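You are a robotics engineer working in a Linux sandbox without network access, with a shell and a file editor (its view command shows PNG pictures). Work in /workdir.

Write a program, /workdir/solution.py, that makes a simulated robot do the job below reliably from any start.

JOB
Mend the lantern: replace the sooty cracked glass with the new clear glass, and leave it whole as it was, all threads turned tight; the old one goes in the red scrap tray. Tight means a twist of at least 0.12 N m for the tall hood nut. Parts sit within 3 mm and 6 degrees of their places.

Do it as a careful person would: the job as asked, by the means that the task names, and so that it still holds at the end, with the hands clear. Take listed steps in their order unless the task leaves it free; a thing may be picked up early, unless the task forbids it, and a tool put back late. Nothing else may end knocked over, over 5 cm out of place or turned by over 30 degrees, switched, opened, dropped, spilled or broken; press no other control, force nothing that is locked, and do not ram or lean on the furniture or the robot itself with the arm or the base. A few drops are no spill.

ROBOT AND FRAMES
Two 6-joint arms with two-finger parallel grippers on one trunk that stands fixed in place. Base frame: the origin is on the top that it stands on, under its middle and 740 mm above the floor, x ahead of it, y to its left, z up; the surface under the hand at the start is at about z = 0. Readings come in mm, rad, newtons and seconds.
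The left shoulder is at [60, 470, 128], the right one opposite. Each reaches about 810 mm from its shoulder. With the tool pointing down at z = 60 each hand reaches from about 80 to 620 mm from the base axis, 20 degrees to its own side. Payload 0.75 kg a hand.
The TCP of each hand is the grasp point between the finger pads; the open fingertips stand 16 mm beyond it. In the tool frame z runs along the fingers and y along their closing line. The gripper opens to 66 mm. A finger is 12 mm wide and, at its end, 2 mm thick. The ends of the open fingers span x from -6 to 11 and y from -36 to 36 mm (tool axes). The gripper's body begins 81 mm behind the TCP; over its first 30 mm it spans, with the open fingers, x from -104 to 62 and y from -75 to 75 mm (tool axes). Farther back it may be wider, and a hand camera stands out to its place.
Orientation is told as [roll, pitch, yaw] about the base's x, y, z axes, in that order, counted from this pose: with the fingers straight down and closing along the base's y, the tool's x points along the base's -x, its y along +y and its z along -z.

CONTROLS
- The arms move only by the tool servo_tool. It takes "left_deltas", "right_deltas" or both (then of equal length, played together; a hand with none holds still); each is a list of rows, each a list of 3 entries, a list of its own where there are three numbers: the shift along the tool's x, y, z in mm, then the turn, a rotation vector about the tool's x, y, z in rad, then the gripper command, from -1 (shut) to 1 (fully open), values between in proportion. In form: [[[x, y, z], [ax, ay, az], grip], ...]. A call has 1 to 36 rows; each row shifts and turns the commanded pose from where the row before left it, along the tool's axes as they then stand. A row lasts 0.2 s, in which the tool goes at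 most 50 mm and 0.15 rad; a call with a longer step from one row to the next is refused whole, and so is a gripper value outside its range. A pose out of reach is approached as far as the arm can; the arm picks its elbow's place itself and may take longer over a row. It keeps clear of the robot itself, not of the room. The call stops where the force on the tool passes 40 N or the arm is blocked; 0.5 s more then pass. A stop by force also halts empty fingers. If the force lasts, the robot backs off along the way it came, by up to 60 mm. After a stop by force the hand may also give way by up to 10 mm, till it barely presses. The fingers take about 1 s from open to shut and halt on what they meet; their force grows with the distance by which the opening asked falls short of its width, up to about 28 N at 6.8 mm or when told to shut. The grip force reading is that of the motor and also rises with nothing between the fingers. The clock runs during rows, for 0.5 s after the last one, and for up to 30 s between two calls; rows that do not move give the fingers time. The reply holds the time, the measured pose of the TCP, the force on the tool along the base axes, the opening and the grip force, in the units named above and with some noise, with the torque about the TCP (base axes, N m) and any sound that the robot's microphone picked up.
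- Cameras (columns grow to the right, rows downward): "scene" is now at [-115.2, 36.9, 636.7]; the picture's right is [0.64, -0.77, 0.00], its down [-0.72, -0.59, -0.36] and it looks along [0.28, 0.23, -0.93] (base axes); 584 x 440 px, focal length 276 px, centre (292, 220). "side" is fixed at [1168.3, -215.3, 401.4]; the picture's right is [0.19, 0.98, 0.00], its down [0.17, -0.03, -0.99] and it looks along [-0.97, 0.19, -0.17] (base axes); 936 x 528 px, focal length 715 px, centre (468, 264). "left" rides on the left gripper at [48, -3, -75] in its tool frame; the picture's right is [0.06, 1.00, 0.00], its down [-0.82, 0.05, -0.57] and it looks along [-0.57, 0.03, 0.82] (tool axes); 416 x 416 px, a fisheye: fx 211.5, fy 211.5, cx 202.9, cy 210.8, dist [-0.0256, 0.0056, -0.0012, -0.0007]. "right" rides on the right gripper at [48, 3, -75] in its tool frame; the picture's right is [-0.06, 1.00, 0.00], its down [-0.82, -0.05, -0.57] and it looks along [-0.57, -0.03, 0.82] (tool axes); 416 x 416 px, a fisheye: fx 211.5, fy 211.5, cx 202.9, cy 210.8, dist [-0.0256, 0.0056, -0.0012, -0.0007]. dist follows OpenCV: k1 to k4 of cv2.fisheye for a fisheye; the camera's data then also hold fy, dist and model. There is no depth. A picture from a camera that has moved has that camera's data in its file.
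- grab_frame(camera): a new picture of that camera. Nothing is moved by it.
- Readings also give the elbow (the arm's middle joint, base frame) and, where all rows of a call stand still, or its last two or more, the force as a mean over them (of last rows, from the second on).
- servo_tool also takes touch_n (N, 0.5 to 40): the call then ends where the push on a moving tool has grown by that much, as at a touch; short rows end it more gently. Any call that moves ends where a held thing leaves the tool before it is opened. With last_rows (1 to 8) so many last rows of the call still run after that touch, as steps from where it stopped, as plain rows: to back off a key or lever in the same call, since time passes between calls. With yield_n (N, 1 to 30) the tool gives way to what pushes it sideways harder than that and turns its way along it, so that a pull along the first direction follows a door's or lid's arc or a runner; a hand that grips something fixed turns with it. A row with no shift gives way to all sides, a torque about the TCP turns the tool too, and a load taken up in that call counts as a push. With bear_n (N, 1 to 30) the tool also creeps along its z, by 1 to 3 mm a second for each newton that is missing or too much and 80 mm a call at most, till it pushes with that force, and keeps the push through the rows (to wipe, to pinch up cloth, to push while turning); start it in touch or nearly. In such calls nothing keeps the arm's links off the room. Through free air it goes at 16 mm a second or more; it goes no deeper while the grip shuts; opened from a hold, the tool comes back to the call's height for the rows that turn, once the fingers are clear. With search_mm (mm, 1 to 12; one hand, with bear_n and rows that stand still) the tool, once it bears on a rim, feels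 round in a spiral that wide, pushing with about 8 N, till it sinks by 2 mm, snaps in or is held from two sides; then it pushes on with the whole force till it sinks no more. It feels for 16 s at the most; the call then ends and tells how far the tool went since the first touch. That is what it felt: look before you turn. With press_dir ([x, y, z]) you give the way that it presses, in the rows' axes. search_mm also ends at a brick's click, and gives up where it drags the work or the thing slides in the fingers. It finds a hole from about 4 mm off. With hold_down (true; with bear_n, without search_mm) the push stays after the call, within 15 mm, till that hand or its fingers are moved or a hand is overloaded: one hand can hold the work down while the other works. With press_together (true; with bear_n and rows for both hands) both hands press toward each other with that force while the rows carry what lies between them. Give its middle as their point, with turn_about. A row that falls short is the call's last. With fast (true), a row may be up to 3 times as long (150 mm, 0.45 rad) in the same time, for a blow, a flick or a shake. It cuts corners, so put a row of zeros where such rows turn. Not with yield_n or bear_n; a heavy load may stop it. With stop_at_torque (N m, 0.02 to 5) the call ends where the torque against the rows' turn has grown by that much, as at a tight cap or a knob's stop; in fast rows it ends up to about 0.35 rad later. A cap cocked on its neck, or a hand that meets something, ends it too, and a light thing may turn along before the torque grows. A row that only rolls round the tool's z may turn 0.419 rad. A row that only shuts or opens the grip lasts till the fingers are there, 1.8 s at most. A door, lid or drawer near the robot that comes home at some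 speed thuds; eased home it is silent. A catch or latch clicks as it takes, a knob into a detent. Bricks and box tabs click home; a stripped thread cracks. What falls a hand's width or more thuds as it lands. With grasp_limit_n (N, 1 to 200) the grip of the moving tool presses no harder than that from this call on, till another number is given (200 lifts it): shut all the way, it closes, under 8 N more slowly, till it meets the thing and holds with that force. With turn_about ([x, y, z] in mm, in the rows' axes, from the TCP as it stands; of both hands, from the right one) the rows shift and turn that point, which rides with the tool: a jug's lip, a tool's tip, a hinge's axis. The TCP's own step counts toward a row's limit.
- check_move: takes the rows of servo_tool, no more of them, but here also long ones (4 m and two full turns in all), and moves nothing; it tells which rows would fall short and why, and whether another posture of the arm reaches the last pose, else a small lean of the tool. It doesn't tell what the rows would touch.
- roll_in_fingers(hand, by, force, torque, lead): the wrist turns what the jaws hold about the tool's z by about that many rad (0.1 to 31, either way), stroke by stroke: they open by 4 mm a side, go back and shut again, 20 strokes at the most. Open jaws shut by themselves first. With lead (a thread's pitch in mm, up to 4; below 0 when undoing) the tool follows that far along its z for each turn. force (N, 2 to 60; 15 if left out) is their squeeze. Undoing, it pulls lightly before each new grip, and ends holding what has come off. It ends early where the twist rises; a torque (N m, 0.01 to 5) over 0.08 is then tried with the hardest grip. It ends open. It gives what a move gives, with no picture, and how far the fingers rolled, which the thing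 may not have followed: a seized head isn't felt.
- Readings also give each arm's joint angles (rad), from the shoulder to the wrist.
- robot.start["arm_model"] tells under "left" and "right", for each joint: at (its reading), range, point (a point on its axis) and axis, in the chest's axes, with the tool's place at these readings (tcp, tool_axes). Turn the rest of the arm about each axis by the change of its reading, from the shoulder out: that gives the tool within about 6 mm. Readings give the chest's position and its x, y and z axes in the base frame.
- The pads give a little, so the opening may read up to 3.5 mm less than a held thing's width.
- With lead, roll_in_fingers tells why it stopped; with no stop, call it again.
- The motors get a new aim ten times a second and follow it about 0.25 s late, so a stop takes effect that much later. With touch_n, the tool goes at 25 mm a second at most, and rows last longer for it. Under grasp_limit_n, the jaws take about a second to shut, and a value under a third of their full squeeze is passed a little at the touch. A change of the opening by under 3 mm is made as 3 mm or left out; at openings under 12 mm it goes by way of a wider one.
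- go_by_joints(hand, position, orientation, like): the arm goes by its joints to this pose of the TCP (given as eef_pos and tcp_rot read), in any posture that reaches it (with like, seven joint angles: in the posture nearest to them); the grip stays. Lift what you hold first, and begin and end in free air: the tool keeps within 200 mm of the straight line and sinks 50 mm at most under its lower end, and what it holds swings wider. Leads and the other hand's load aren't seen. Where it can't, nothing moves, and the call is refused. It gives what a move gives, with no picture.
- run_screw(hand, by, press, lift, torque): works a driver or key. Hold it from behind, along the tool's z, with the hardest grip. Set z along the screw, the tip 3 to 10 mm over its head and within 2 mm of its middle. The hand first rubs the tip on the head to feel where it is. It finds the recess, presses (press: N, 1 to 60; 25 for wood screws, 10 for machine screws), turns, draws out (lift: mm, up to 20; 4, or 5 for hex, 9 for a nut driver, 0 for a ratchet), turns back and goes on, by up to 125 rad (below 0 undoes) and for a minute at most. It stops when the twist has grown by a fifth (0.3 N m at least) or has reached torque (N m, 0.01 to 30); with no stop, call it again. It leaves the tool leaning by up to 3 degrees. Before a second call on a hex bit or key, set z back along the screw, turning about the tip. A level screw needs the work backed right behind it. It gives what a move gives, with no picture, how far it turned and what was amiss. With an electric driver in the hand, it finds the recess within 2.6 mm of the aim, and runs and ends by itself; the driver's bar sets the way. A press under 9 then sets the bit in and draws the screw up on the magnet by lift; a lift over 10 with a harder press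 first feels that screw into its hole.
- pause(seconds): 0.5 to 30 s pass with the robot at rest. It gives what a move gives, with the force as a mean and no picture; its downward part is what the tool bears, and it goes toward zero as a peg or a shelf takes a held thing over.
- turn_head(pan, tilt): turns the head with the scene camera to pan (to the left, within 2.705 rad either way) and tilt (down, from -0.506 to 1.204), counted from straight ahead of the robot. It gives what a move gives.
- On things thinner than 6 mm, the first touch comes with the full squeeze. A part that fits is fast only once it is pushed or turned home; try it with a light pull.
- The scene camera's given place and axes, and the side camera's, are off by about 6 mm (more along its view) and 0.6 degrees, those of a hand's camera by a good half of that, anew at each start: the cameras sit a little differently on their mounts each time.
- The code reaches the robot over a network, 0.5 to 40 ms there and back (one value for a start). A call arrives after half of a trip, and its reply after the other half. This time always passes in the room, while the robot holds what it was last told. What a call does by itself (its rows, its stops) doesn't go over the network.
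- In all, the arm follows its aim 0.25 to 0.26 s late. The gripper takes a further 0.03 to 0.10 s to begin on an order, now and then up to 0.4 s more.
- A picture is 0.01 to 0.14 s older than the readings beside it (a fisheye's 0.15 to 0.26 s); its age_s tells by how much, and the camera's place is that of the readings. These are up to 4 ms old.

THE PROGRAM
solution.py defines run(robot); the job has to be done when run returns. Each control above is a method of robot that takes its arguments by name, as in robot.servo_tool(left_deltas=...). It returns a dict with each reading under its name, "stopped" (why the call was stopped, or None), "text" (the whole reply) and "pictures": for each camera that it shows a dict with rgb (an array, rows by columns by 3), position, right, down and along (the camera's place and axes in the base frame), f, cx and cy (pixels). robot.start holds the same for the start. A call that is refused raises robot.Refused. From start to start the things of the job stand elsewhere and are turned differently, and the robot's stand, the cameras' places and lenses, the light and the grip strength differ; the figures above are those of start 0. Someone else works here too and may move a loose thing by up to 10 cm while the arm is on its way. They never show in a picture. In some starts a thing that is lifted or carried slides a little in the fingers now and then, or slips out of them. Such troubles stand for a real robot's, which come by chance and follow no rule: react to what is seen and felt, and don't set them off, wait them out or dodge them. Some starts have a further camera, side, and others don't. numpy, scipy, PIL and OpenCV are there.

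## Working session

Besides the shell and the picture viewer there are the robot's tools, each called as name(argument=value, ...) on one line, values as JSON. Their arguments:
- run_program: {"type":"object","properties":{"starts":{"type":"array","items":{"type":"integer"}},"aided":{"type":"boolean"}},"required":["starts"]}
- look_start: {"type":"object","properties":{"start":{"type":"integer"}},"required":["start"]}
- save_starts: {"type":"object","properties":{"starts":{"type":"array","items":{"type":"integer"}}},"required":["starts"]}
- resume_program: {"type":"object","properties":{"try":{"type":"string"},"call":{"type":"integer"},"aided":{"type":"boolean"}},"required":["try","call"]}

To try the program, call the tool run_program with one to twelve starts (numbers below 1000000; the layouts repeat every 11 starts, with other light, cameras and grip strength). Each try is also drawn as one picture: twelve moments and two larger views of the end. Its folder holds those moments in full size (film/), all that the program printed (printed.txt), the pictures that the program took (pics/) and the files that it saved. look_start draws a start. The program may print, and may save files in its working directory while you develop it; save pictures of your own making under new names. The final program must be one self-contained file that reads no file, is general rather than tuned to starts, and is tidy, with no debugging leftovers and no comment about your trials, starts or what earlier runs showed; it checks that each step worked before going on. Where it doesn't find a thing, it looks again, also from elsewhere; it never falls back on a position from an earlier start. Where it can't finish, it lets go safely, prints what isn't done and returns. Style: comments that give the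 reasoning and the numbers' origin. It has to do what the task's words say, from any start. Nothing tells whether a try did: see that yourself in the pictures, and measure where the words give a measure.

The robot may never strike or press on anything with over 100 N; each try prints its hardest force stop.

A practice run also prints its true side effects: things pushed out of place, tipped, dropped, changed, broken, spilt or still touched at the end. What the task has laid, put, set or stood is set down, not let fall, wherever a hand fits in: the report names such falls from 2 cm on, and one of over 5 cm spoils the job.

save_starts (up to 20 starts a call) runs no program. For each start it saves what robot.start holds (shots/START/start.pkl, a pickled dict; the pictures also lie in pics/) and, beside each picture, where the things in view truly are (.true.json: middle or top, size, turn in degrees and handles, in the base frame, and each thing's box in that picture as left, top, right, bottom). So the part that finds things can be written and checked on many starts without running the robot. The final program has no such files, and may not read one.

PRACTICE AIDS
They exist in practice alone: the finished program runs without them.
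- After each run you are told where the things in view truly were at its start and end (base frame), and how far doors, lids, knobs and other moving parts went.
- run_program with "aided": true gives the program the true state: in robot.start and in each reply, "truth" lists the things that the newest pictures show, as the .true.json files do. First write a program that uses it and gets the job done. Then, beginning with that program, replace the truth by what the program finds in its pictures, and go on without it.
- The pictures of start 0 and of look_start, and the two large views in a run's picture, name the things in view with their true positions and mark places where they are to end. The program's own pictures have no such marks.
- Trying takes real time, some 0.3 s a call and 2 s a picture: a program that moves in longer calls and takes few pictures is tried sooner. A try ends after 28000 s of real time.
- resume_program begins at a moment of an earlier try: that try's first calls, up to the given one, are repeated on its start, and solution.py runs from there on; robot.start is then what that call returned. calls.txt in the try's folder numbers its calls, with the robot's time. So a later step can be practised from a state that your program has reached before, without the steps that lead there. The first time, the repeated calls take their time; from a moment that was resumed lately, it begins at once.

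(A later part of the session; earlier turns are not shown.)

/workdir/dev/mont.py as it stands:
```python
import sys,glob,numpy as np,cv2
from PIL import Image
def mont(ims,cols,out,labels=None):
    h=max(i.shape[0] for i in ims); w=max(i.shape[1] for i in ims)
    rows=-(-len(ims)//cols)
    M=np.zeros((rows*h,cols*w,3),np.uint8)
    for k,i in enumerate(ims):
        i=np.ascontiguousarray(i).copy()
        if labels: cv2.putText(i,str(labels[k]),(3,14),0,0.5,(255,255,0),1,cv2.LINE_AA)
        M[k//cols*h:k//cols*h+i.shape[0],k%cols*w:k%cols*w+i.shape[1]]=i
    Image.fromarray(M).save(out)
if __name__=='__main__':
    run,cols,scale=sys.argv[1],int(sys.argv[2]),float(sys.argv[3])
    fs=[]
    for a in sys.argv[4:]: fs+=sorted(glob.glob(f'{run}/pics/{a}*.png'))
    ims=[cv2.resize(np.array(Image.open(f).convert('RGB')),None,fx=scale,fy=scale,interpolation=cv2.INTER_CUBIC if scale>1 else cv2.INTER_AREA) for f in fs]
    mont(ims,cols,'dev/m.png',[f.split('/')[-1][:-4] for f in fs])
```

View /workdir/dev/m.png

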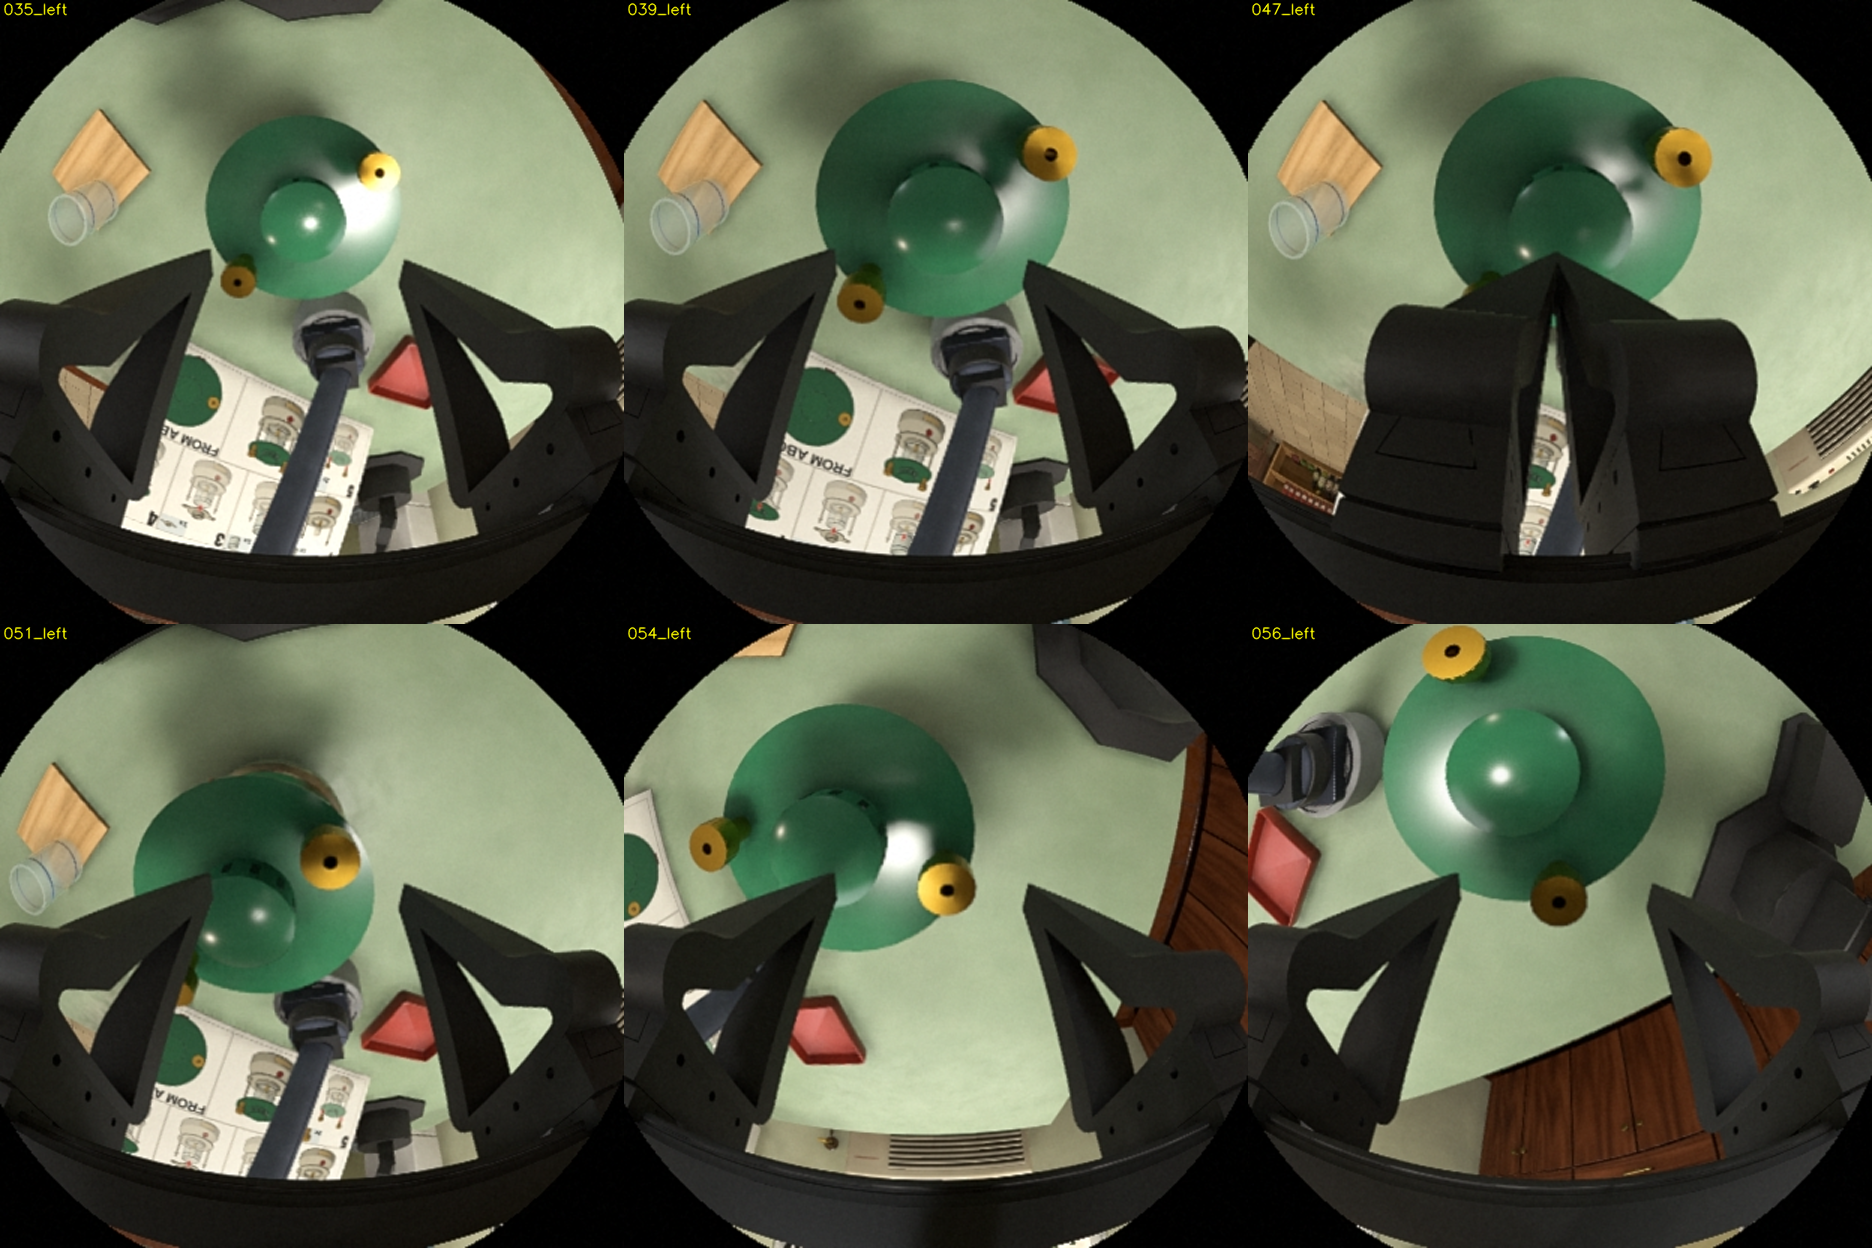

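```bash
cd /workdir; python3 - <<'E'
import pickle,numpy as np,cv2,sys
sys.path.insert(0,'dev')
from mont import mont
ims=[]
for s in range(10):
    d=pickle.load(open(f'shots/{s}/start.pkl','rb'))
    for h in ('left','right'):
        p=d['pictures'][h]
        if s<4: print(s,h,p['f'],p['fy'],p['cx'],p['cy'],p['dist'],p['rgb'].shape)
        if s<6: ims.append(p['rgb'][130:400])
mont(ims,4,'dev/m.png')
a=cv2.imread('runs/002_start0/pics/051_left.png')
b=cv2.imread('runs/002_start0/pics/047_left.png')
g=lambda a:(255*(a/255.)**0.6).astype(np.uint8)
cv2.imwrite('dev/z.png',np.hstack([cv2.resize(g(a)[110:270,110:310],None,fx=4.5,fy=4.5,interpolation=cv2.INTER_CUBIC),cv2.resize(g(b)[110:270,110:310],None,fx=4.5,fy=4.5,interpolation=cv2.INTER_CUBIC)]))
E
```

```text
0 left 211.5 211.5 202.9 210.8 [-0.0256  0.0056 -0.0012 -0.0007] (416, 416, 3)
0 right 211.5 211.5 202.9 210.8 [-0.0256  0.0056 -0.0012 -0.0007] (416, 416, 3)
1 left 211.5 211.5 202.9 210.8 [-0.0256  0.0056 -0.0012 -0.0007] (416, 416, 3)
1 right 211.5 211.5 202.9 210.8 [-0.0256  0.0056 -0.0012 -0.0007] (416, 416, 3)
2 left 211.5 211.5 202.9 210.8 [-0.0256  0.0056 -0.0012 -0.0007] (416, 416, 3)
2 right 211.5 211.5 202.9 210.8 [-0.0256  0.0056 -0.0012 -0.0007] (416, 416, 3)
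3 left 211.5 211.5 202.9 210.8 [-0.0256  0.0056 -0.0012 -0.0007] (416, 416, 3)
3 right 211.5 211.5 202.9 210.8 [-0.0256  0.0056 -0.0012 -0.0007] (416, 416, 3)
```

View /workdir/dev/m.png

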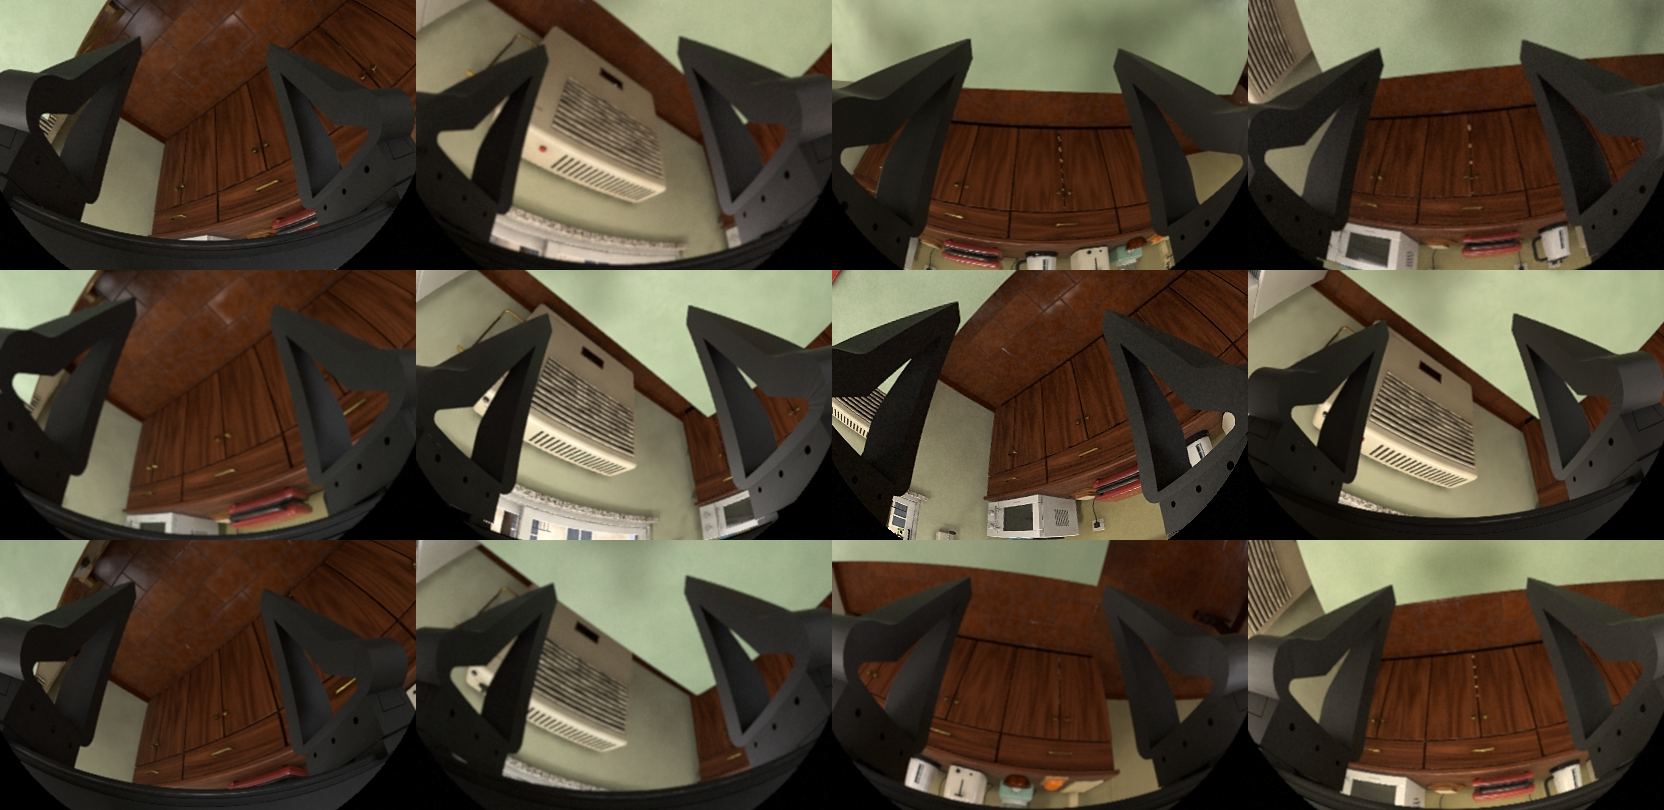

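View /workdir/dev/z.png

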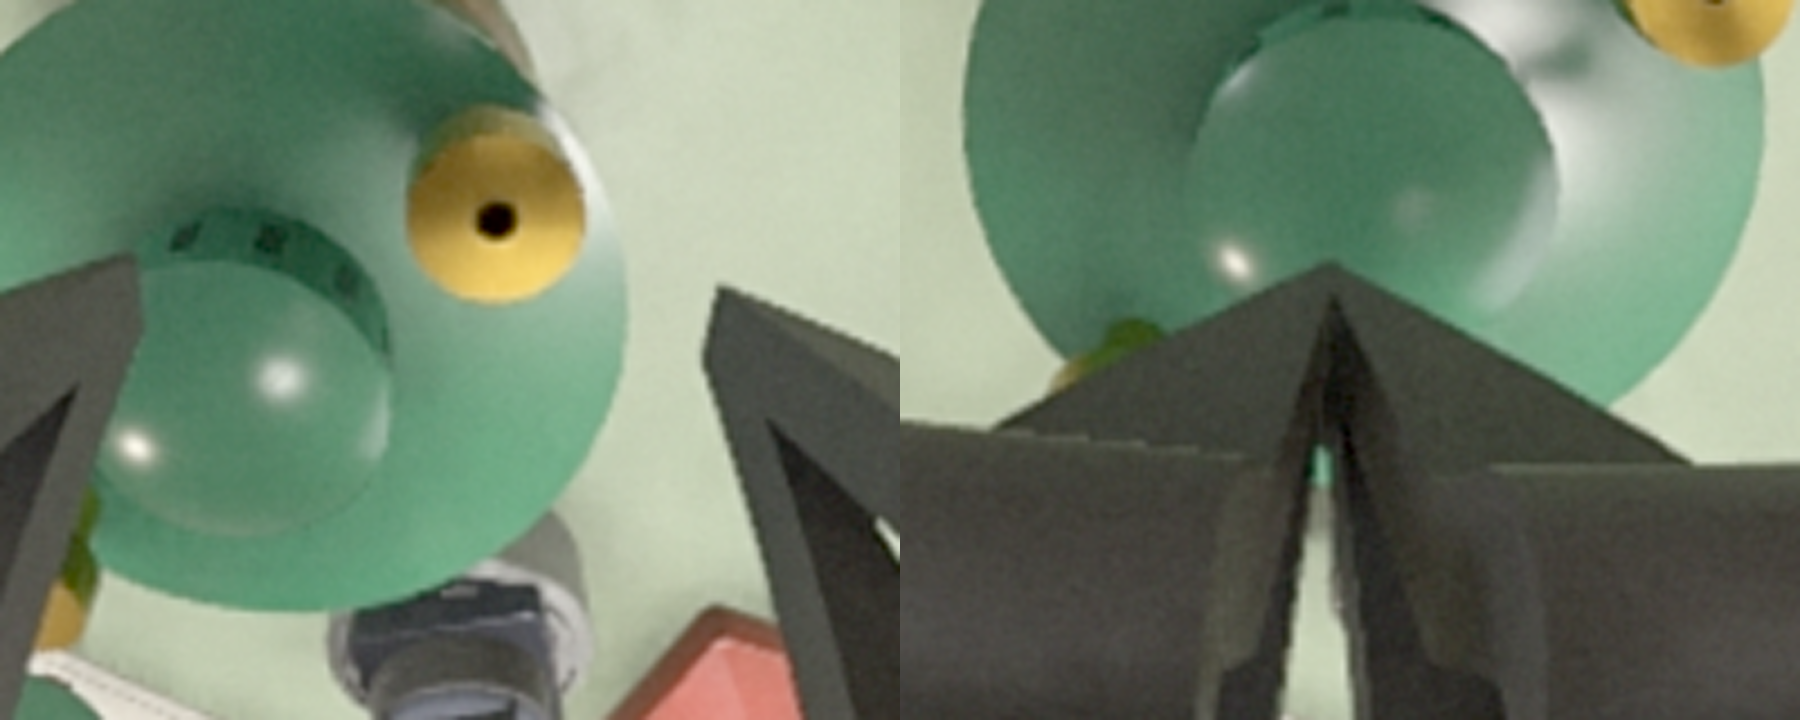

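```bash
cd /workdir; cat > dev/geom0.py <<'E'
import numpy as np, pickle, time
from scipy.spatial.transform import Rotation as Rot
R0=np.diag([-1.,1,-1])
SIDE={'left':-1,'right':1}
def Rz(a): c,s=np.cos(a),np.sin(a); return np.array([[c,-s,0],[s,c,0],[0,0,1.]])
def Ry(a): c,s=np.cos(a),np.sin(a); return np.array([[c,0,s],[0,1.,0],[-s,0,c]])
def Rx(a): c,s=np.cos(a),np.sin(a); return np.array([[1.,0,0],[0,c,-s],[0,s,c]])
def pose(p=(0,0,0),R=np.eye(3)):
    T=np.eye(4);T[:3,:3]=R;T[:3,3]=p;return T
def inv(T): return pose(-T[:3,:3].T@T[:3,3],T[:3,:3].T)
def expm(v): return Rot.from_rotvec(v).as_matrix()
def logm(R): return Rot.from_matrix(R).as_rotvec()
def wrap(a): return (a+np.pi)%(2*np.pi)-np.pi
def shoulder(h): return np.array([60,-470.*SIDE[h],128])
def down(yaw,pitch=0): return Rz(yaw)@Ry(pitch)@R0
def fk(h,q,full=False):
    s=SIDE[h]
    R1=Rz(s*q[0]);R2=R1@Ry(q[1]);e=shoulder(h)+R2@[60,0,300]
    R3=R2@Ry(q[2]);w=e+R3@[0,0,300];R4=R3@Rz(s*q[3]);R5=R4@Ry(q[4]);R6=R5@Rz(s*q[5])
    T=pose(w+R6@[0,0,199.8],R6)
    if full: return T,[shoulder(h),shoulder(h),e,w,w,w],[s*R1[:,2],R2[:,1],R3[:,1],s*R4[:,2],R5[:,1],s*R6[:,2]]
    return T
def ik(h,T):
    s=SIDE[h];w=T[:3,3]-199.8*T[:3,2]-shoulder(h)
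    az=np.arctan2(w[1],w[0]);r=np.hypot(w[0],w[1]);d=np.hypot(r,w[2]);a=np.hypot(60,300);b=300
    c=(d*d-a*a-b*b)/(2*a*b)
    if abs(c)>1: return None
    bend=np.arccos(c);up=np.arctan2(r,w[2])-np.arctan2(b*np.sin(bend),a+b*c)
    q2=up-np.arctan2(60,300);q3=bend+np.arctan2(60,300)
    M=(Rz(az)@Ry(q2+q3)).T@T[:3,:3]
    q5=np.arccos(np.clip(M[2,2],-1,1));q4=np.arctan2(M[1,2],M[0,2]);q6=np.arctan2(M[2,1],-M[2,0])
    return np.array([s*az,q2,q3,s*q4,q5,s*q6])
def read_pose(L,h): return pose(L[h+'_eef_pos'],Rot.from_euler('xyz',L[h+'_tcp_rot']).as_matrix()@R0)
def read_q(L,h): return np.delete(np.array(L[h+'_joint angles']),2)
def cam_pose(pic): 
    R=np.column_stack([pic['right'],pic['down'],pic['along']]);u,_,v=np.linalg.svd(R)
    return pose(pic['position'],u@v)
E
cat > dev/base1.py <<'E'
class Bot:
    def __init__(s,robot):
        s.r=robot; s.last=robot.start; s.grip={'left':1,'right':1}; s.log=[]; s.moves=[]
        s.cmd={h:read_pose(s.last,h) for h in SIDE}; s.verbose=True
    def T(s,h): return read_pose(s.last,h)
    def rows(s,h,path):
        out=[];A=s.cmd[h]
        for B in path:
            D=inv(A)@B
            out.append([list(map(float,D[:3,3])),list(map(float,logm(D[:3,:3]))),s.grip[h]]);A=B
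        s.cmd[h]=A
        return out
    def line(s,A,B,step=25,astep=0.12):
        rv=logm(A[:3,:3].T@B[:3,:3]);d=B[:3,3]-A[:3,3]
        n=int(max(1,np.ceil(np.linalg.norm(d)/step),np.ceil(np.linalg.norm(rv)/astep)))
        return [pose(A[:3,3]+d*i/n,A[:3,:3]@expm(rv*i/n)) for i in range(1,n+1)]
    def jline(s,h,A,B):
        qa,qb=ik(h,A),ik(h,B);n=int(np.ceil(np.abs(qb-qa).max()/0.05))+1
        return [fk(h,qa+(qb-qa)*i/n) for i in range(1,n+1)]
    def show(s,h,L):
        s.last=L
        s.moves.append((h,s.cmd[h].copy(),{k:v for k,v in L.items() if k not in('pictures','truth','text')}))
        if s.verbose or L['stopped']: print('  t=%.1f'%L['time_s'],h,L[h+'_eef_pos'],L[h+'_tcp_rot'],'F',L[h+'_wrist_force'],'T',L[h+'_ft_torque'],'w',L[h+'_gripper_width'],L[h+'_gripper_force'],L['stopped'])
    def servo(s,h,rows,**k):
        for i in range(0,len(rows),36):
            L=s.r.servo_tool(**{h+'_deltas':rows[i:i+36]},**k)
        s.show(h,L)
        return L
    def move(s,h,T,step=25,hold=1,**k): return s.servo(h,s.rows(h,s.line(s.cmd[h],T,step)+[T]*hold),**k)
    def jmove(s,h,T,**k): return s.servo(h,s.rows(h,s.jline(h,s.cmd[h],T)+[T]),**k)
    def setgrip(s,h,g,**k):
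        s.grip[h]=g; return s.servo(h,[[[0,0,0],[0,0,0],g]],**k)
    def snap(s,cam,tag=''):
        L=s.r.grab_frame(camera=cam)
        pic=dict(L['pictures'][cam])
        s.log.append(dict(tag=tag,cam=cam,pic=pic,read={k:v for k,v in s.last.items() if k not in('pictures','truth','text')},truth=L.get('truth'),cmd={h:s.cmd[h].copy() for h in SIDE}))
        return L
    def dump(s): pickle.dump((s.log,s.moves),open('log.pkl','wb'))
E
cat dev/geom0.py dev/base1.py > solution.py; cat >> solution.py <<'E'
def run(robot):
    b=Bot(robot); b.verbose=False
    tr={t['name']:t for t in robot.start['truth']}
    C=np.array(tr['green hood']['centre'])
    rng=np.random.default_rng(int(abs(C[0])))
    for h in SIDE:
        S=shoulder(h);d=C[:2]-S[:2];az=np.arctan2(d[1],d[0]);dist=np.linalg.norm(d)
        home=b.cmd[h].copy()
        print(h,dist,read_q(b.last,h),ik(h,home))
        az0=-SIDE[h]*-1.2
        if dist>560: az0=SIDE[h]*1.2
        P=pose(S+[250*np.cos(az0),250*np.sin(az0),150],down(az0))
        b.jmove(h,P)
        P[2,3]=120
        b.move(h,P)
        for g in (1,0.5,0,-0.33,-0.7,-1,1):
            b.setgrip(h,g); b.r.pause(seconds=0.5); b.snap(h,'finger')
        P[2,3]=280; b.move(h,P)
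        n=0
        for it in range(3000):
            if n>=22 or dist>620: break
            r=dist+rng.uniform(-220,50);a=az+rng.uniform(-1,1)*90/dist;z=rng.uniform(225,300)
            p=np.array([S[0]+r*np.cos(a),S[1]+r*np.sin(a),z])
            if np.hypot(p[0]+50,p[1])<190: continue
            R=Rz(a)@Ry(rng.uniform(-0.5,0.15)*(n%2))@Rx(rng.uniform(-0.3,0.3)*(n%2))@Rz(rng.uniform(-1.5,1.5)*(n%3>0))@R0
            T=pose(p,R);q=ik(h,T)
            if q is None or q[4]>2.1 or q[2]<0.45: continue
            c=inv(T@pose([48,0,-75]))@[*C,1]
            dirn=c[:3]/np.linalg.norm(c[:3])
            if np.arccos(dirn@[-0.1,0,0.995])>0.5: continue
            b.jmove(h,T); b.snap(h,'lantern'); n+=1
        print(h,n)
        b.jmove(h,P); b.jmove(h,home)
    b.dump()
E
```

```text
(no output)
```

run_program(starts=[1,3,5,9,10,12], aided=true)

```text
start 1: the program ran to its end; ended at 257 s after 141 calls; force stops 0; side effects: none; picture: runs/003_start1/film.png
truly, at the start (base frame, mm): lantern tank middle [166.0, 2.0, 75.0], turned 146.0 degrees; new clear glass middle [67.0, 299.0, 43.0], turned -156.0 degrees; green hood middle [165.0, 1.0, 154.0], turned 146.0 degrees; tall hood nut middle [208.0, -28.0, 157.0], turned 146.0 degrees; tall hood nut middle [122.0, 30.0, 157.0], turned 146.0 degrees; sooty cracked glass middle [165.0, 1.0, 101.0], turned 146.0 degrees; scrap top [29.0, -267.0, 4.0], turned 56.0 degrees; spare glass board middle [120.0, 285.0, 4.0], turned 107.0 degrees; red scrap tray middle [29.0, -267.0, 13.0], turned 56.0 degrees
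truly, at the end (base frame, mm): lantern tank middle [166.0, 2.0, 75.0], turned 146.0 degrees; new clear glass middle [67.0, 299.0, 43.0], turned -156.0 degrees; green hood middle [165.0, 1.0, 154.0], turned 146.0 degrees; tall hood nut middle [208.0, -28.0, 157.0], turned 146.0 degrees; tall hood nut middle [122.0, 30.0, 157.0], turned 146.0 degrees; sooty cracked glass middle [165.0, 1.0, 101.0], turned 146.0 degrees; scrap top [29.0, -267.0, 4.0], turned 56.0 degrees; red scrap tray middle [29.0, -267.0, 13.0], turned 56.0 degrees; spare glass board middle [120.0, 285.0, 4.0], turned 107.0 degrees
left 480.6100290256124 [1.080e+00 6.680e-01 2.930e-01 2.000e-03 2.187e+00 1.075e+00] [1.08098653e+00 6.61668103e-01 3.04357220e-01 3.24455794e-04
 2.18139219e+00 1.07616429e+00]
left 22
right 482.56191312618114 [ 0.637 -0.154  1.428  0.002  1.885  0.635] [ 6.37696997e-01 -1.57821209e-01  1.42993573e+00 -7.47381273e-04
  1.88367281e+00  6.35422501e-01]
  t=209.8 right [231.8, -33.8, 250.7] [0.119, -0.007, 0.585] F [5.8, 12.3, 5.1] T [-0.08, -0.06, -0.04] w 66.0 0.1 stopped in row 10 (right hand): the arm was blocked (hand on the other arm); the commanded pose is now the measured one
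right 22

start 3: the program ran to its end; ended at 165 s after 98 calls; force stops 0; side effects: none; picture: runs/003_start3/film.png
truly, at the start (base frame, mm): lantern tank middle [68.0, 150.0, 75.0], turned 117.0 degrees; new clear glass middle [-241.0, 177.0, 43.0], turned 59.0 degrees; green hood middle [66.0, 149.0, 154.0], turned 117.0 degrees; tall hood nut middle [90.0, 103.0, 157.0], turned 117.0 degrees; tall hood nut middle [42.0, 195.0, 157.0], turned 117.0 degrees; sooty cracked glass middle [66.0, 149.0, 101.0], turned 117.0 degrees; scrap top [239.0, -240.0, 4.0], turned 116.0 degrees; red scrap tray middle [239.0, -240.0, 13.0], turned 116.0 degrees
truly, at the end (base frame, mm): lantern tank middle [68.0, 150.0, 75.0], turned 117.0 degrees; new clear glass middle [-241.0, 177.0, 43.0], turned 59.0 degrees; green hood middle [66.0, 149.0, 154.0], turned 117.0 degrees; tall hood nut middle [90.0, 103.0, 157.0], turned 117.0 degrees; tall hood nut middle [42.0, 195.0, 157.0], turned 117.0 degrees; sooty cracked glass middle [66.0, 149.0, 101.0], turned 117.0 degrees; scrap top [239.0, -240.0, 4.0], turned 116.0 degrees; red scrap tray middle [239.0, -240.0, 13.0], turned 116.0 degrees
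left 321.05606986942325 [ 0.62  -0.239  1.368  0.     2.026  0.618] [ 6.20270947e-01 -2.40547924e-01  1.37008527e+00 -1.06709878e-03
  2.02623529e+00  6.17758870e-01]
left 22
right 619.0290784769323 [-0.002 -0.33   1.583  0.002  1.902 -0.005] [-3.89967810e-04 -3.35574805e-01  1.58603095e+00 -3.22420584e-05
  1.90013646e+00 -3.40025820e-03]
right 0

start 5: the program ran to its end; ended at 282 s after 141 calls; force stops 0; side effects: none; picture: runs/003_start5/film.png
truly, at the start (base frame, mm): lantern tank middle [206.0, -32.0, 75.0], turned 33.0 degrees; new clear glass middle [89.0, 200.0, 43.0], turned 124.0 degrees; green hood middle [205.0, -30.0, 154.0], turned 33.0 degrees; tall hood nut middle [162.0, -59.0, 157.0], turned 33.0 degrees; tall hood nut middle [249.0, -2.0, 157.0], turned 33.0 degrees; sooty cracked glass middle [205.0, -30.0, 101.0], turned 33.0 degrees; scrap top [66.0, -264.0, 4.0], turned 63.0 degrees; red scrap tray middle [66.0, -264.0, 13.0], turned 63.0 degrees
truly, at the end (base frame, mm): lantern tank middle [206.0, -32.0, 75.0], turned 33.0 degrees; new clear glass middle [89.0, 200.0, 43.0], turned 124.0 degrees; green hood middle [205.0, -30.0, 154.0], turned 33.0 degrees; tall hood nut middle [162.0, -59.0, 157.0], turned 33.0 degrees; tall hood nut middle [249.0, -2.0, 157.0], turned 33.0 degrees; sooty cracked glass middle [205.0, -30.0, 101.0], turned 33.0 degrees; scrap top [66.0, -264.0, 4.0], turned 63.0 degrees; red scrap tray middle [66.0, -264.0, 13.0], turned 63.0 degrees
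left 520.6006146750117 [-0.003 -0.045  1.41   0.002  1.791 -0.003] [-0.00294175 -0.04601786  1.41090382  0.00200715  1.79071209 -0.00250361]
left 22
right 463.2763753959401 [ 0.147 -0.192  1.55  -0.009  1.794  0.145] [ 0.14447368 -0.19294089  1.54892436 -0.00357751  1.79623044  0.14566752]
right 22

start 9: the program ran to its end; ended at 294 s after 144 calls; force stops 0; side effects: none; picture: runs/003_start9/film.png
truly, at the start (base frame, mm): lantern tank middle [167.0, 51.0, 75.0], turned 129.0 degrees; new clear glass middle [-167.0, 258.0, 43.0], turned 169.0 degrees; green hood middle [166.0, 50.0, 154.0], turned 129.0 degrees; tall hood nut middle [199.0, 10.0, 157.0], turned 129.0 degrees; tall hood nut middle [134.0, 91.0, 157.0], turned 129.0 degrees; sooty cracked glass middle [166.0, 50.0, 101.0], turned 129.0 degrees; scrap top [150.0, -157.0, 4.0], turned 132.0 degrees; red scrap tray middle [150.0, -157.0, 13.0], turned 132.0 degrees
truly, at the end (base frame, mm): lantern tank middle [167.0, 51.0, 75.0], turned 129.0 degrees; new clear glass middle [-167.0, 258.0, 43.0], turned 169.0 degrees; green hood middle [166.0, 50.0, 154.0], turned 129.0 degrees; tall hood nut middle [199.0, 10.0, 157.0], turned 129.0 degrees; tall hood nut middle [134.0, 91.0, 157.0], turned 129.0 degrees; sooty cracked glass middle [166.0, 50.0, 101.0], turned 129.0 degrees; scrap top [150.0, -157.0, 4.0], turned 132.0 degrees; red scrap tray middle [150.0, -157.0, 13.0], turned 132.0 degrees
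left 433.1697126993068 [0.869 0.098 1.216 0.    1.843 0.866] [ 8.70034674e-01  9.73120373e-02  1.21657979e+00 -9.38223960e-04
  1.84267333e+00  8.66735489e-01]
left 22
right 530.6938853991065 [1.054 0.314 0.909 0.002 1.93  1.047] [1.05260267 0.31392448 0.91183739 0.00245608 1.92985511 1.04840009]
right 22

start 10: the program ran to its end; ended at 268 s after 141 calls; force stops 0; side effects: none; picture: runs/003_start10/film.png
truly, at the start (base frame, mm): lantern tank middle [157.0, -32.0, 75.0], turned 147.0 degrees; new clear glass middle [-98.0, 200.0, 39.0], turned 152.0 degrees; green hood middle [156.0, -33.0, 154.0], turned 147.0 degrees; tall hood nut middle [200.0, -62.0, 157.0], turned 147.0 degrees; tall hood nut middle [112.0, -5.0, 157.0], turned 147.0 degrees; sooty cracked glass middle [156.0, -33.0, 101.0], turned 147.0 degrees; scrap top [224.0, -230.0, 4.0], turned 145.0 degrees; red scrap tray middle [224.0, -230.0, 13.0], turned 145.0 degrees
truly, at the end (base frame, mm): lantern tank middle [157.0, -32.0, 75.0], turned 147.0 degrees; new clear glass middle [-98.0, 200.0, 39.0], turned 152.0 degrees; green hood middle [156.0, -33.0, 154.0], turned 147.0 degrees; tall hood nut middle [200.0, -62.0, 157.0], turned 147.0 degrees; tall hood nut middle [112.0, -5.0, 157.0], turned 147.0 degrees; sooty cracked glass middle [156.0, -33.0, 101.0], turned 147.0 degrees; scrap top [224.0, -230.0, 4.0], turned 145.0 degrees; red scrap tray middle [224.0, -230.0, 13.0], turned 145.0 degrees
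left 512.0790954530364 [-0.002 -0.333  1.587  0.002  1.901 -0.003] [-0.00286211 -0.33535824  1.5883192   0.0020567   1.89964064 -0.00419761]
left 22
right 447.4203839790941 [ 0.534 -0.199  1.45   0.     1.906  0.534] [ 5.34618107e-01 -2.01250313e-01  1.45424357e+00 -4.42820333e-04
  1.90163097e+00  5.34438493e-01]
right 22

start 12: the program ran to its end; ended at 260 s after 141 calls; force stops 0; side effects: none; picture: runs/003_start12/film.png
truly, at the start (base frame, mm): lantern tank middle [166.0, 2.0, 75.0], turned 146.0 degrees; new clear glass middle [67.0, 299.0, 43.0], turned -156.0 degrees; green hood middle [165.0, 1.0, 154.0], turned 146.0 degrees; tall hood nut middle [208.0, -28.0, 157.0], turned 146.0 degrees; tall hood nut middle [122.0, 30.0, 157.0], turned 146.0 degrees; sooty cracked glass middle [165.0, 1.0, 101.0], turned 146.0 degrees; scrap top [29.0, -267.0, 4.0], turned 56.0 degrees; red scrap tray middle [29.0, -267.0, 13.0], turned 56.0 degrees; spare glass board middle [120.0, 285.0, 4.0], turned 107.0 degrees
truly, at the end (base frame, mm): lantern tank middle [166.0, 2.0, 75.0], turned 146.0 degrees; new clear glass middle [67.0, 299.0, 43.0], turned -156.0 degrees; green hood middle [165.0, 1.0, 154.0], turned 146.0 degrees; tall hood nut middle [208.0, -28.0, 157.0], turned 146.0 degrees; tall hood nut middle [122.0, 30.0, 157.0], turned 146.0 degrees; sooty cracked glass middle [165.0, 1.0, 101.0], turned 146.0 degrees; scrap top [29.0, -267.0, 4.0], turned 56.0 degrees; red scrap tray middle [29.0, -267.0, 13.0], turned 56.0 degrees; spare glass board middle [120.0, 285.0, 4.0], turned 107.0 degrees
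left 480.6100290256124 [-0.003 -0.044  1.407  0.     1.794 -0.003] [-2.35295992e-03 -4.49834565e-02  1.40802241e+00 -3.86081968e-05
  1.79455365e+00 -2.36122571e-03]
left 22
right 482.56191312618114 [ 0.644 -0.143  1.499  0.     1.796  0.642] [ 6.43775951e-01 -1.43495336e-01  1.49901009e+00 -4.33531948e-04
  1.79887708e+00  6.41640627e-01]
right 22
```

```bash
cd /workdir; ls runs; cut -c1-250 runs/00[3-8]*/printed.txt
```

```text
002_start0
003_start1
003_start10
003_start12
003_start3
003_start5
003_start9
left 480.6100290256124 [1.080e+00 6.680e-01 2.930e-01 2.000e-03 2.187e+00 1.075e+00] [1.08098653e+00 6.61668103e-01 3.04357220e-01 3.24455794e-04
 2.18139219e+00 1.07616429e+00]
left 22
right 482.56191312618114 [ 0.637 -0.154  1.428  0.002  1.885  0.635] [ 6.37696997e-01 -1.57821209e-01  1.42993573e+00 -7.47381273e-04
  1.88367281e+00  6.35422501e-01]
  t=209.8 right [231.8, -33.8, 250.7] [0.119, -0.007, 0.585] F [5.8, 12.3, 5.1] T [-0.08, -0.06, -0.04] w 66.0 0.1 stopped in row 10 (right hand): the arm was blocked (hand on the other arm); the commanded pose is now the measured one
right 22
left 512.0790954530364 [-0.002 -0.333  1.587  0.002  1.901 -0.003] [-0.00286211 -0.33535824  1.5883192   0.0020567   1.89964064 -0.00419761]
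left 22
right 447.4203839790941 [ 0.534 -0.199  1.45   0.     1.906  0.534] [ 5.34618107e-01 -2.01250313e-01  1.45424357e+00 -4.42820333e-04
  1.90163097e+00  5.34438493e-01]
right 22
left 480.6100290256124 [-0.003 -0.044  1.407  0.     1.794 -0.003] [-2.35295992e-03 -4.49834565e-02  1.40802241e+00 -3.86081968e-05
  1.79455365e+00 -2.36122571e-03]
left 22
right 482.56191312618114 [ 0.644 -0.143  1.499  0.     1.796  0.642] [ 6.43775951e-01 -1.43495336e-01  1.49901009e+00 -4.33531948e-04
  1.79887708e+00  6.41640627e-01]
right 22
left 321.05606986942325 [ 0.62  -0.239  1.368  0.     2.026  0.618] [ 6.20270947e-01 -2.40547924e-01  1.37008527e+00 -1.06709878e-03
  2.02623529e+00  6.17758870e-01]
left 22
right 619.0290784769323 [-0.002 -0.33   1.583  0.002  1.902 -0.005] [-3.89967810e-04 -3.35574805e-01  1.58603095e+00 -3.22420584e-05
  1.90013646e+00 -3.40025820e-03]
right 0
left 520.6006146750117 [-0.003 -0.045  1.41   0.002  1.791 -0.003] [-0.00294175 -0.04601786  1.41090382  0.00200715  1.79071209 -0.00250361]
left 22
right 463.2763753959401 [ 0.147 -0.192  1.55  -0.009  1.794  0.145] [ 0.14447368 -0.19294089  1.54892436 -0.00357751  1.79623044  0.14566752]
right 22
left 433.1697126993068 [0.869 0.098 1.216 0.    1.843 0.866] [ 8.70034674e-01  9.73120373e-02  1.21657979e+00 -9.38223960e-04
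  1.84267333e+00  8.66735489e-01]
left 22
right 530.6938853991065 [1.054 0.314 0.909 0.002 1.93  1.047] [1.05260267 0.31392448 0.91183739 0.00245608 1.92985511 1.04840009]
right 22
```

```bash
cd /workdir; cat > dev/vis0.py <<'E'
import cv2
from scipy.ndimage import gaussian_filter1d
from scipy.optimize import least_squares
def apply(T,P): return P@T[:3,:3].T+T[:3,3]
def nudge(v): return pose(v[:3],expm(v[3:6]))
class Picture:
    def __init__(s,d):
        s.rgb=np.asarray(d['rgb'],np.float32); s.T=cam_pose(d)
        s.f=d['f']; s.c=np.array([d['cx'],d['cy']])-0.5; s.k=d.get('dist')
        s.h,s.w=s.rgb.shape[:2]
    def project(s,P):
        if s.k is None: return P[...,:2]/np.maximum(P[...,2:],1e-3)*s.f+s.c
        r=np.maximum(np.hypot(P[...,0],P[...,1]),1e-9);t=np.arctan2(r,P[...,2]);t2=np.minimum(t*t,1.7)
        k=s.k;td=t*(1+t2*(k[0]+t2*(k[1]+t2*(k[2]+t2*k[3]))))
        return P[...,:2]*(s.f*td/r)[...,None]+s.c
    def rays(s,uv):
        m=(np.asarray(uv,float)-s.c)/s.f
        if s.k is None: d=np.concatenate([m,np.ones_like(m[...,:1])],-1); return d/np.linalg.norm(d,axis=-1,keepdims=True)
        td=np.maximum(np.linalg.norm(m,axis=-1),1e-9);t=td.copy();k=s.k
        for _ in range(6):
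            t2=np.minimum(t*t,1.7);t=td/(1+t2*(k[0]+t2*(k[1]+t2*(k[2]+t2*k[3]))))
        return np.concatenate([m*(np.sin(t)/td)[...,None],np.cos(t)[...,None]],-1)
    def sample(s,uv,img=None,cubic=False):
        img=s.rgb if img is None else img
        u=np.ascontiguousarray(uv,np.float32).reshape(-1,uv.shape[-2],2)
        o=cv2.remap(img,u,None,cv2.INTER_CUBIC if cubic else cv2.INTER_LINEAR,borderMode=cv2.BORDER_CONSTANT)
        return o.reshape(uv.shape[:-1]+img.shape[2:])
    def inside(s,uv,m=3):
        ok=(uv[...,0]>m)&(uv[...,1]>m)&(uv[...,0]<s.w-1-m)&(uv[...,1]<s.h-1-m)
        if s.k is not None: ok&=np.linalg.norm(uv-s.c,axis=-1)<215-m
        return ok
    def plan(s,T,c,z,half,res,img=None):
        g=np.arange(-half,half+res/2,res);X,Y=np.meshgrid(c[0]+g,c[1]+g)
        uv=s.project(apply(inv(T),np.dstack([X,Y,np.full_like(X,z)])))
        return s.sample(uv,img),s.inside(uv),g
def ring(r,z,c=(0,0),n=60):
    a=np.arange(n)*2*np.pi/n;u=np.column_stack([np.cos(a),np.sin(a),0*a])
    return u*r+[c[0],c[1],z],np.column_stack([-u[:,1],u[:,0],0*a])
def limbs(r,z0,z1,eye,c=(0,0),n=8):
    d=eye[:2]-c;D=np.hypot(*d)
    a=np.arctan2(d[1],d[0])+np.repeat([1,-1],n)*np.arccos(min(r/D,1))
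    z=np.tile(np.linspace(z0,z1,n),2)
    return np.column_stack([c[0]+r*np.cos(a),c[1]+r*np.sin(a),z]),np.outer(np.repeat([-1,1],n),[0,0,1.])
def hidden(P,eye,cyls):
    D=eye-P;out=np.zeros(len(P),bool)
    dz=np.where(np.abs(D[:,2])<1e-9,1e-9,D[:,2])
    for (cx,cy,r,z0,z1) in cyls:
        ta,tb=(z0+0.15-P[:,2])/dz,(z1-0.15-P[:,2])/dz
        lo,hi=np.maximum(np.minimum(ta,tb),0),np.minimum(np.maximum(ta,tb),1)
        o=P[:,:2]-[cx,cy];t=np.clip(-(o*D[:,:2]).sum(1)/np.maximum((D[:,:2]**2).sum(1),1e-9),lo,hi)
        out|=(hi>lo)&(np.linalg.norm(o+t[:,None]*D[:,:2],axis=1)<r-0.15)
    return out
def find_edges(pic,P,Tn,reach,minstep=4.):
    """P,Tn in camera frame. returns uv of found edge, normal, strength"""
    uv=pic.project(P);t=pic.project(P+0.1*Tn)-uv;t/=np.maximum(np.linalg.norm(t,axis=1,keepdims=True),1e-9)
    n=np.column_stack([t[:,1],-t[:,0]])
    s=np.arange(-reach-2,reach+2.01,0.5)
    pr=sum(pic.sample(uv[:,None]+s[None,:,None]*n[:,None]+k*t[:,None],cubic=True) for k in (-0.8,0,0.8))/3
    g=np.linalg.norm(gaussian_filter1d(pr,1.2,axis=1,order=1),axis=2)*2
    m=g[:,1:-1];peak=(m>=g[:,:-2])&(m>g[:,2:])&(np.abs(s[1:-1])<=reach)
    sc=np.where(peak,np.sqrt(m)*np.exp(-0.5*(s[1:-1]/(0.7*reach))**2),0)
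    i=sc.argmax(1)+1;r=np.arange(len(P));a,b,c=g[r,i-1],g[r,i],g[r,i+1]
    off=s[i]+0.25*(a-c)/np.minimum(a-2*b+c,-1e-6)
    ok=(sc.max(1)>0)&(b>minstep)&pic.inside(uv,reach+2)
    return uv+np.where(ok,off,0)[:,None]*n,n,np.where(ok,b,0)
def draw(pic,P,col=(255,0,255),im=None,k=3):
    if im is None: im=cv2.resize((255*(pic.rgb/255)**0.8).astype(np.uint8),None,fx=k,fy=k,interpolation=cv2.INTER_CUBIC)
    uv=pic.project(P) if P.shape[1]==3 else P
    for u in (uv+0.5)*k-0.5:
        if np.abs(u).max()<5000: cv2.circle(im,(int(round(u[0]*16)),int(round(u[1]*16))),14,col,-1,cv2.LINE_AA,4)
    return im
def greenness(rgb): return (rgb[...,1]-rgb[...,0])/(rgb[...,1]+rgb[...,0]+12)
def brassness(rgb): return (np.minimum(rgb[...,0],rgb[...,1]*1.3)-rgb[...,2])/(rgb[...,0]+rgb[...,2]+20)
def find_hood(pic,T,c,half=70):
    best=None
    for z in np.arange(115,170,6.):
        m,ok,g=pic.plan(T,c,z,half+80,2.)
        dark=m.max(2)<55
        v=np.where(ok,np.clip((greenness(m)-0.17)/0.07,-1,1),0).astype(np.float32)
        v[dark&(v<0)]=0
        k=np.arange(-78,79,2.);r=np.hypot(*np.meshgrid(k,k))
        K=((r<64)&(r>48))*1.+0.3*(r<=48)-((r>=64)&(r<78))
        S=cv2.matchTemplate(v,K.astype(np.float32),cv2.TM_CCORR)/np.abs(K).sum()
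        i,j=np.unravel_index(S.argmax(),S.shape)
        if best is None or S[i,j]>best[0]: best=(S[i,j],np.array([c[0]+g[j+39],c[1]+g[i+39],z]))
    sc,p=best
    a=np.radians(np.arange(0,180,2.));tot=0
    for sgn in (1,-1):
        D=np.array([(x,y) for x in range(-8,9,2) for y in range(-8,9,2) if np.hypot(x,y)<9])
        P=np.dstack([p[0]+sgn*52*np.cos(a)[:,None]+D[:,0],p[1]+sgn*52*np.sin(a)[:,None]+D[:,1],np.full((len(a),len(D)),p[2]+31)])
        tot=tot+np.clip(brassness(pic.sample(pic.project(apply(inv(T),P))))-0.2,0,0.2).mean(1)
    return sc,p,a[tot.argmax()],tot.max()
E
cat > dev/cal1.py <<'E'
exec(open('dev/geom0.py').read());exec(open('dev/vis0.py').read())
import glob,sys
sys.path.insert(0,'dev');from mont import mont
G0=dict(rim=64.,rimz=141.,nr=11.,hr=2.5,dome=25.,domez=160.,headz=160.,sh=6.5)
def hood_model(eye,G):
    parts=[ring(G['rim'],G['rimz'],n=160),ring(G['dome'],G['domez'],n=40)]
    for x in (-52,52): parts+=[ring(G['nr'],172,(x,0),40),ring(G['hr'],172,(x,0),14)]
    return np.vstack([p[0] for p in parts]),np.vstack([p[1] for p in parts]),np.concatenate([np.full(len(p[0]),i) for i,p in enumerate(parts)])
CY=[(0,0,25,141,160)]+[c for x in (-52,52) for c in [(x,0,11,160,172),(x,0,6.5,141,160)]]
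def fingermask(pic):
    m=cv2.GaussianBlur(pic.rgb,(0,0),1.0)
    d=((m.max(2)<95)&(m.max(2)-m.min(2)<0.25*m.max(2)+5)).astype(np.uint8);d[:155]=0
    d=cv2.morphologyEx(d,cv2.MORPH_OPEN,np.ones((7,7)))
    return cv2.dilate(d,np.ones((7,7))).astype(np.float32)
def fit(pic,M,G,reaches=(10,7,5,3,2,1.5),skip=(1,)):
    fm=fingermask(pic)
    for reach in reaches:
        eye=inv(M)[:3,3];P,Tn,idx=hood_model(eye,G)
        ok=~hidden(P,eye,CY)&~np.isin(idx,skip)
        if reach>4: ok&=~np.isin(idx,(3,5))
        ok&=pic.sample(pic.project(apply(M,P))[None],fm)[0]<0.5
        uv,n,st=find_edges(pic,apply(M,P),Tn@M[:3,:3].T,reach);ok&=st>0
        w=np.minimum(st/20,1)[ok]
        C=pose([0,0,150])
        def res(v): return np.r_[((pic.project(apply(M@C@nudge(v)@inv(C),P[ok]))-uv[ok])*n[ok]).sum(1)*w,v[3:5]*reach*3]
        r=least_squares(res,np.zeros(6),loss='cauchy',f_scale=reach/6,x_scale=[1,1,1,.01,.01,.01])
        M=M@C@nudge(r.x)@inv(C)
    return M,ok,uv,n,st,np.median(np.abs(r.fun))
if __name__=='__main__':
    out=[];ims=[]
    for f in sorted(glob.glob('runs/003_*/log.pkl')):
        log,moves=pickle.load(open(f,'rb'))
        for e in log:
            if e['tag']!='lantern': continue
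            nuts=np.array([t['centre'] for t in e['truth'] if 'nut' in t['name']]);hd=[t for t in e['truth'] if 'hood' in t['name'] and 'nut' not in t['name']][0]
            c=(nuts.sum(0)+hd['centre'])[:2]/3;yaw=np.arctan2(*(nuts[1]-nuts[0])[1::-1])%np.pi
            pic=Picture(e['pic']);sc,p,a,s2=find_hood(pic,pic.T,c)
            a=yaw+wrap(2*(a-yaw))/2
            M=inv(pic.T)@pose([p[0],p[1],p[2]-141],Rz(a))
            M,ok,uv,n,st,med=fit(pic,M,G0)
            out.append(dict(f=f,e=e,M=M,L=pose([*c,0],Rz(yaw)),ok=ok,uv=uv,n=n,st=st,med=med,sc=sc,s2=s2))
            if len(out)%20==1:
                P,_,_=hood_model(None,G0);im=draw(pic,apply(M,P)[ok],k=3);u=pic.project(apply(M,np.array([[0,0,150.]])))[0]*3
                ims.append(cv2.getRectSubPix(im,(460,460),tuple(map(float,u))))
    print(np.percentile([o['med'] for o in out],[10,50,90,99]),np.percentile([o['sc'] for o in out],[1,10,50]),np.percentile([o['s2'] for o in out],[1,10,50]))
    pickle.dump(out,open('dev/cal1.pkl','wb'));mont(ims,4,'dev/m.png')
E
time python3 dev/cal1.py
```

```text
[0.10023614 0.13116169 0.17711424 0.30812308] [0.31564891 0.44910448 0.64711789] [0.01309358 0.19780231 0.34413837]
real	0m38.237s
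user	0m37.323s
sys	0m0.824s
```

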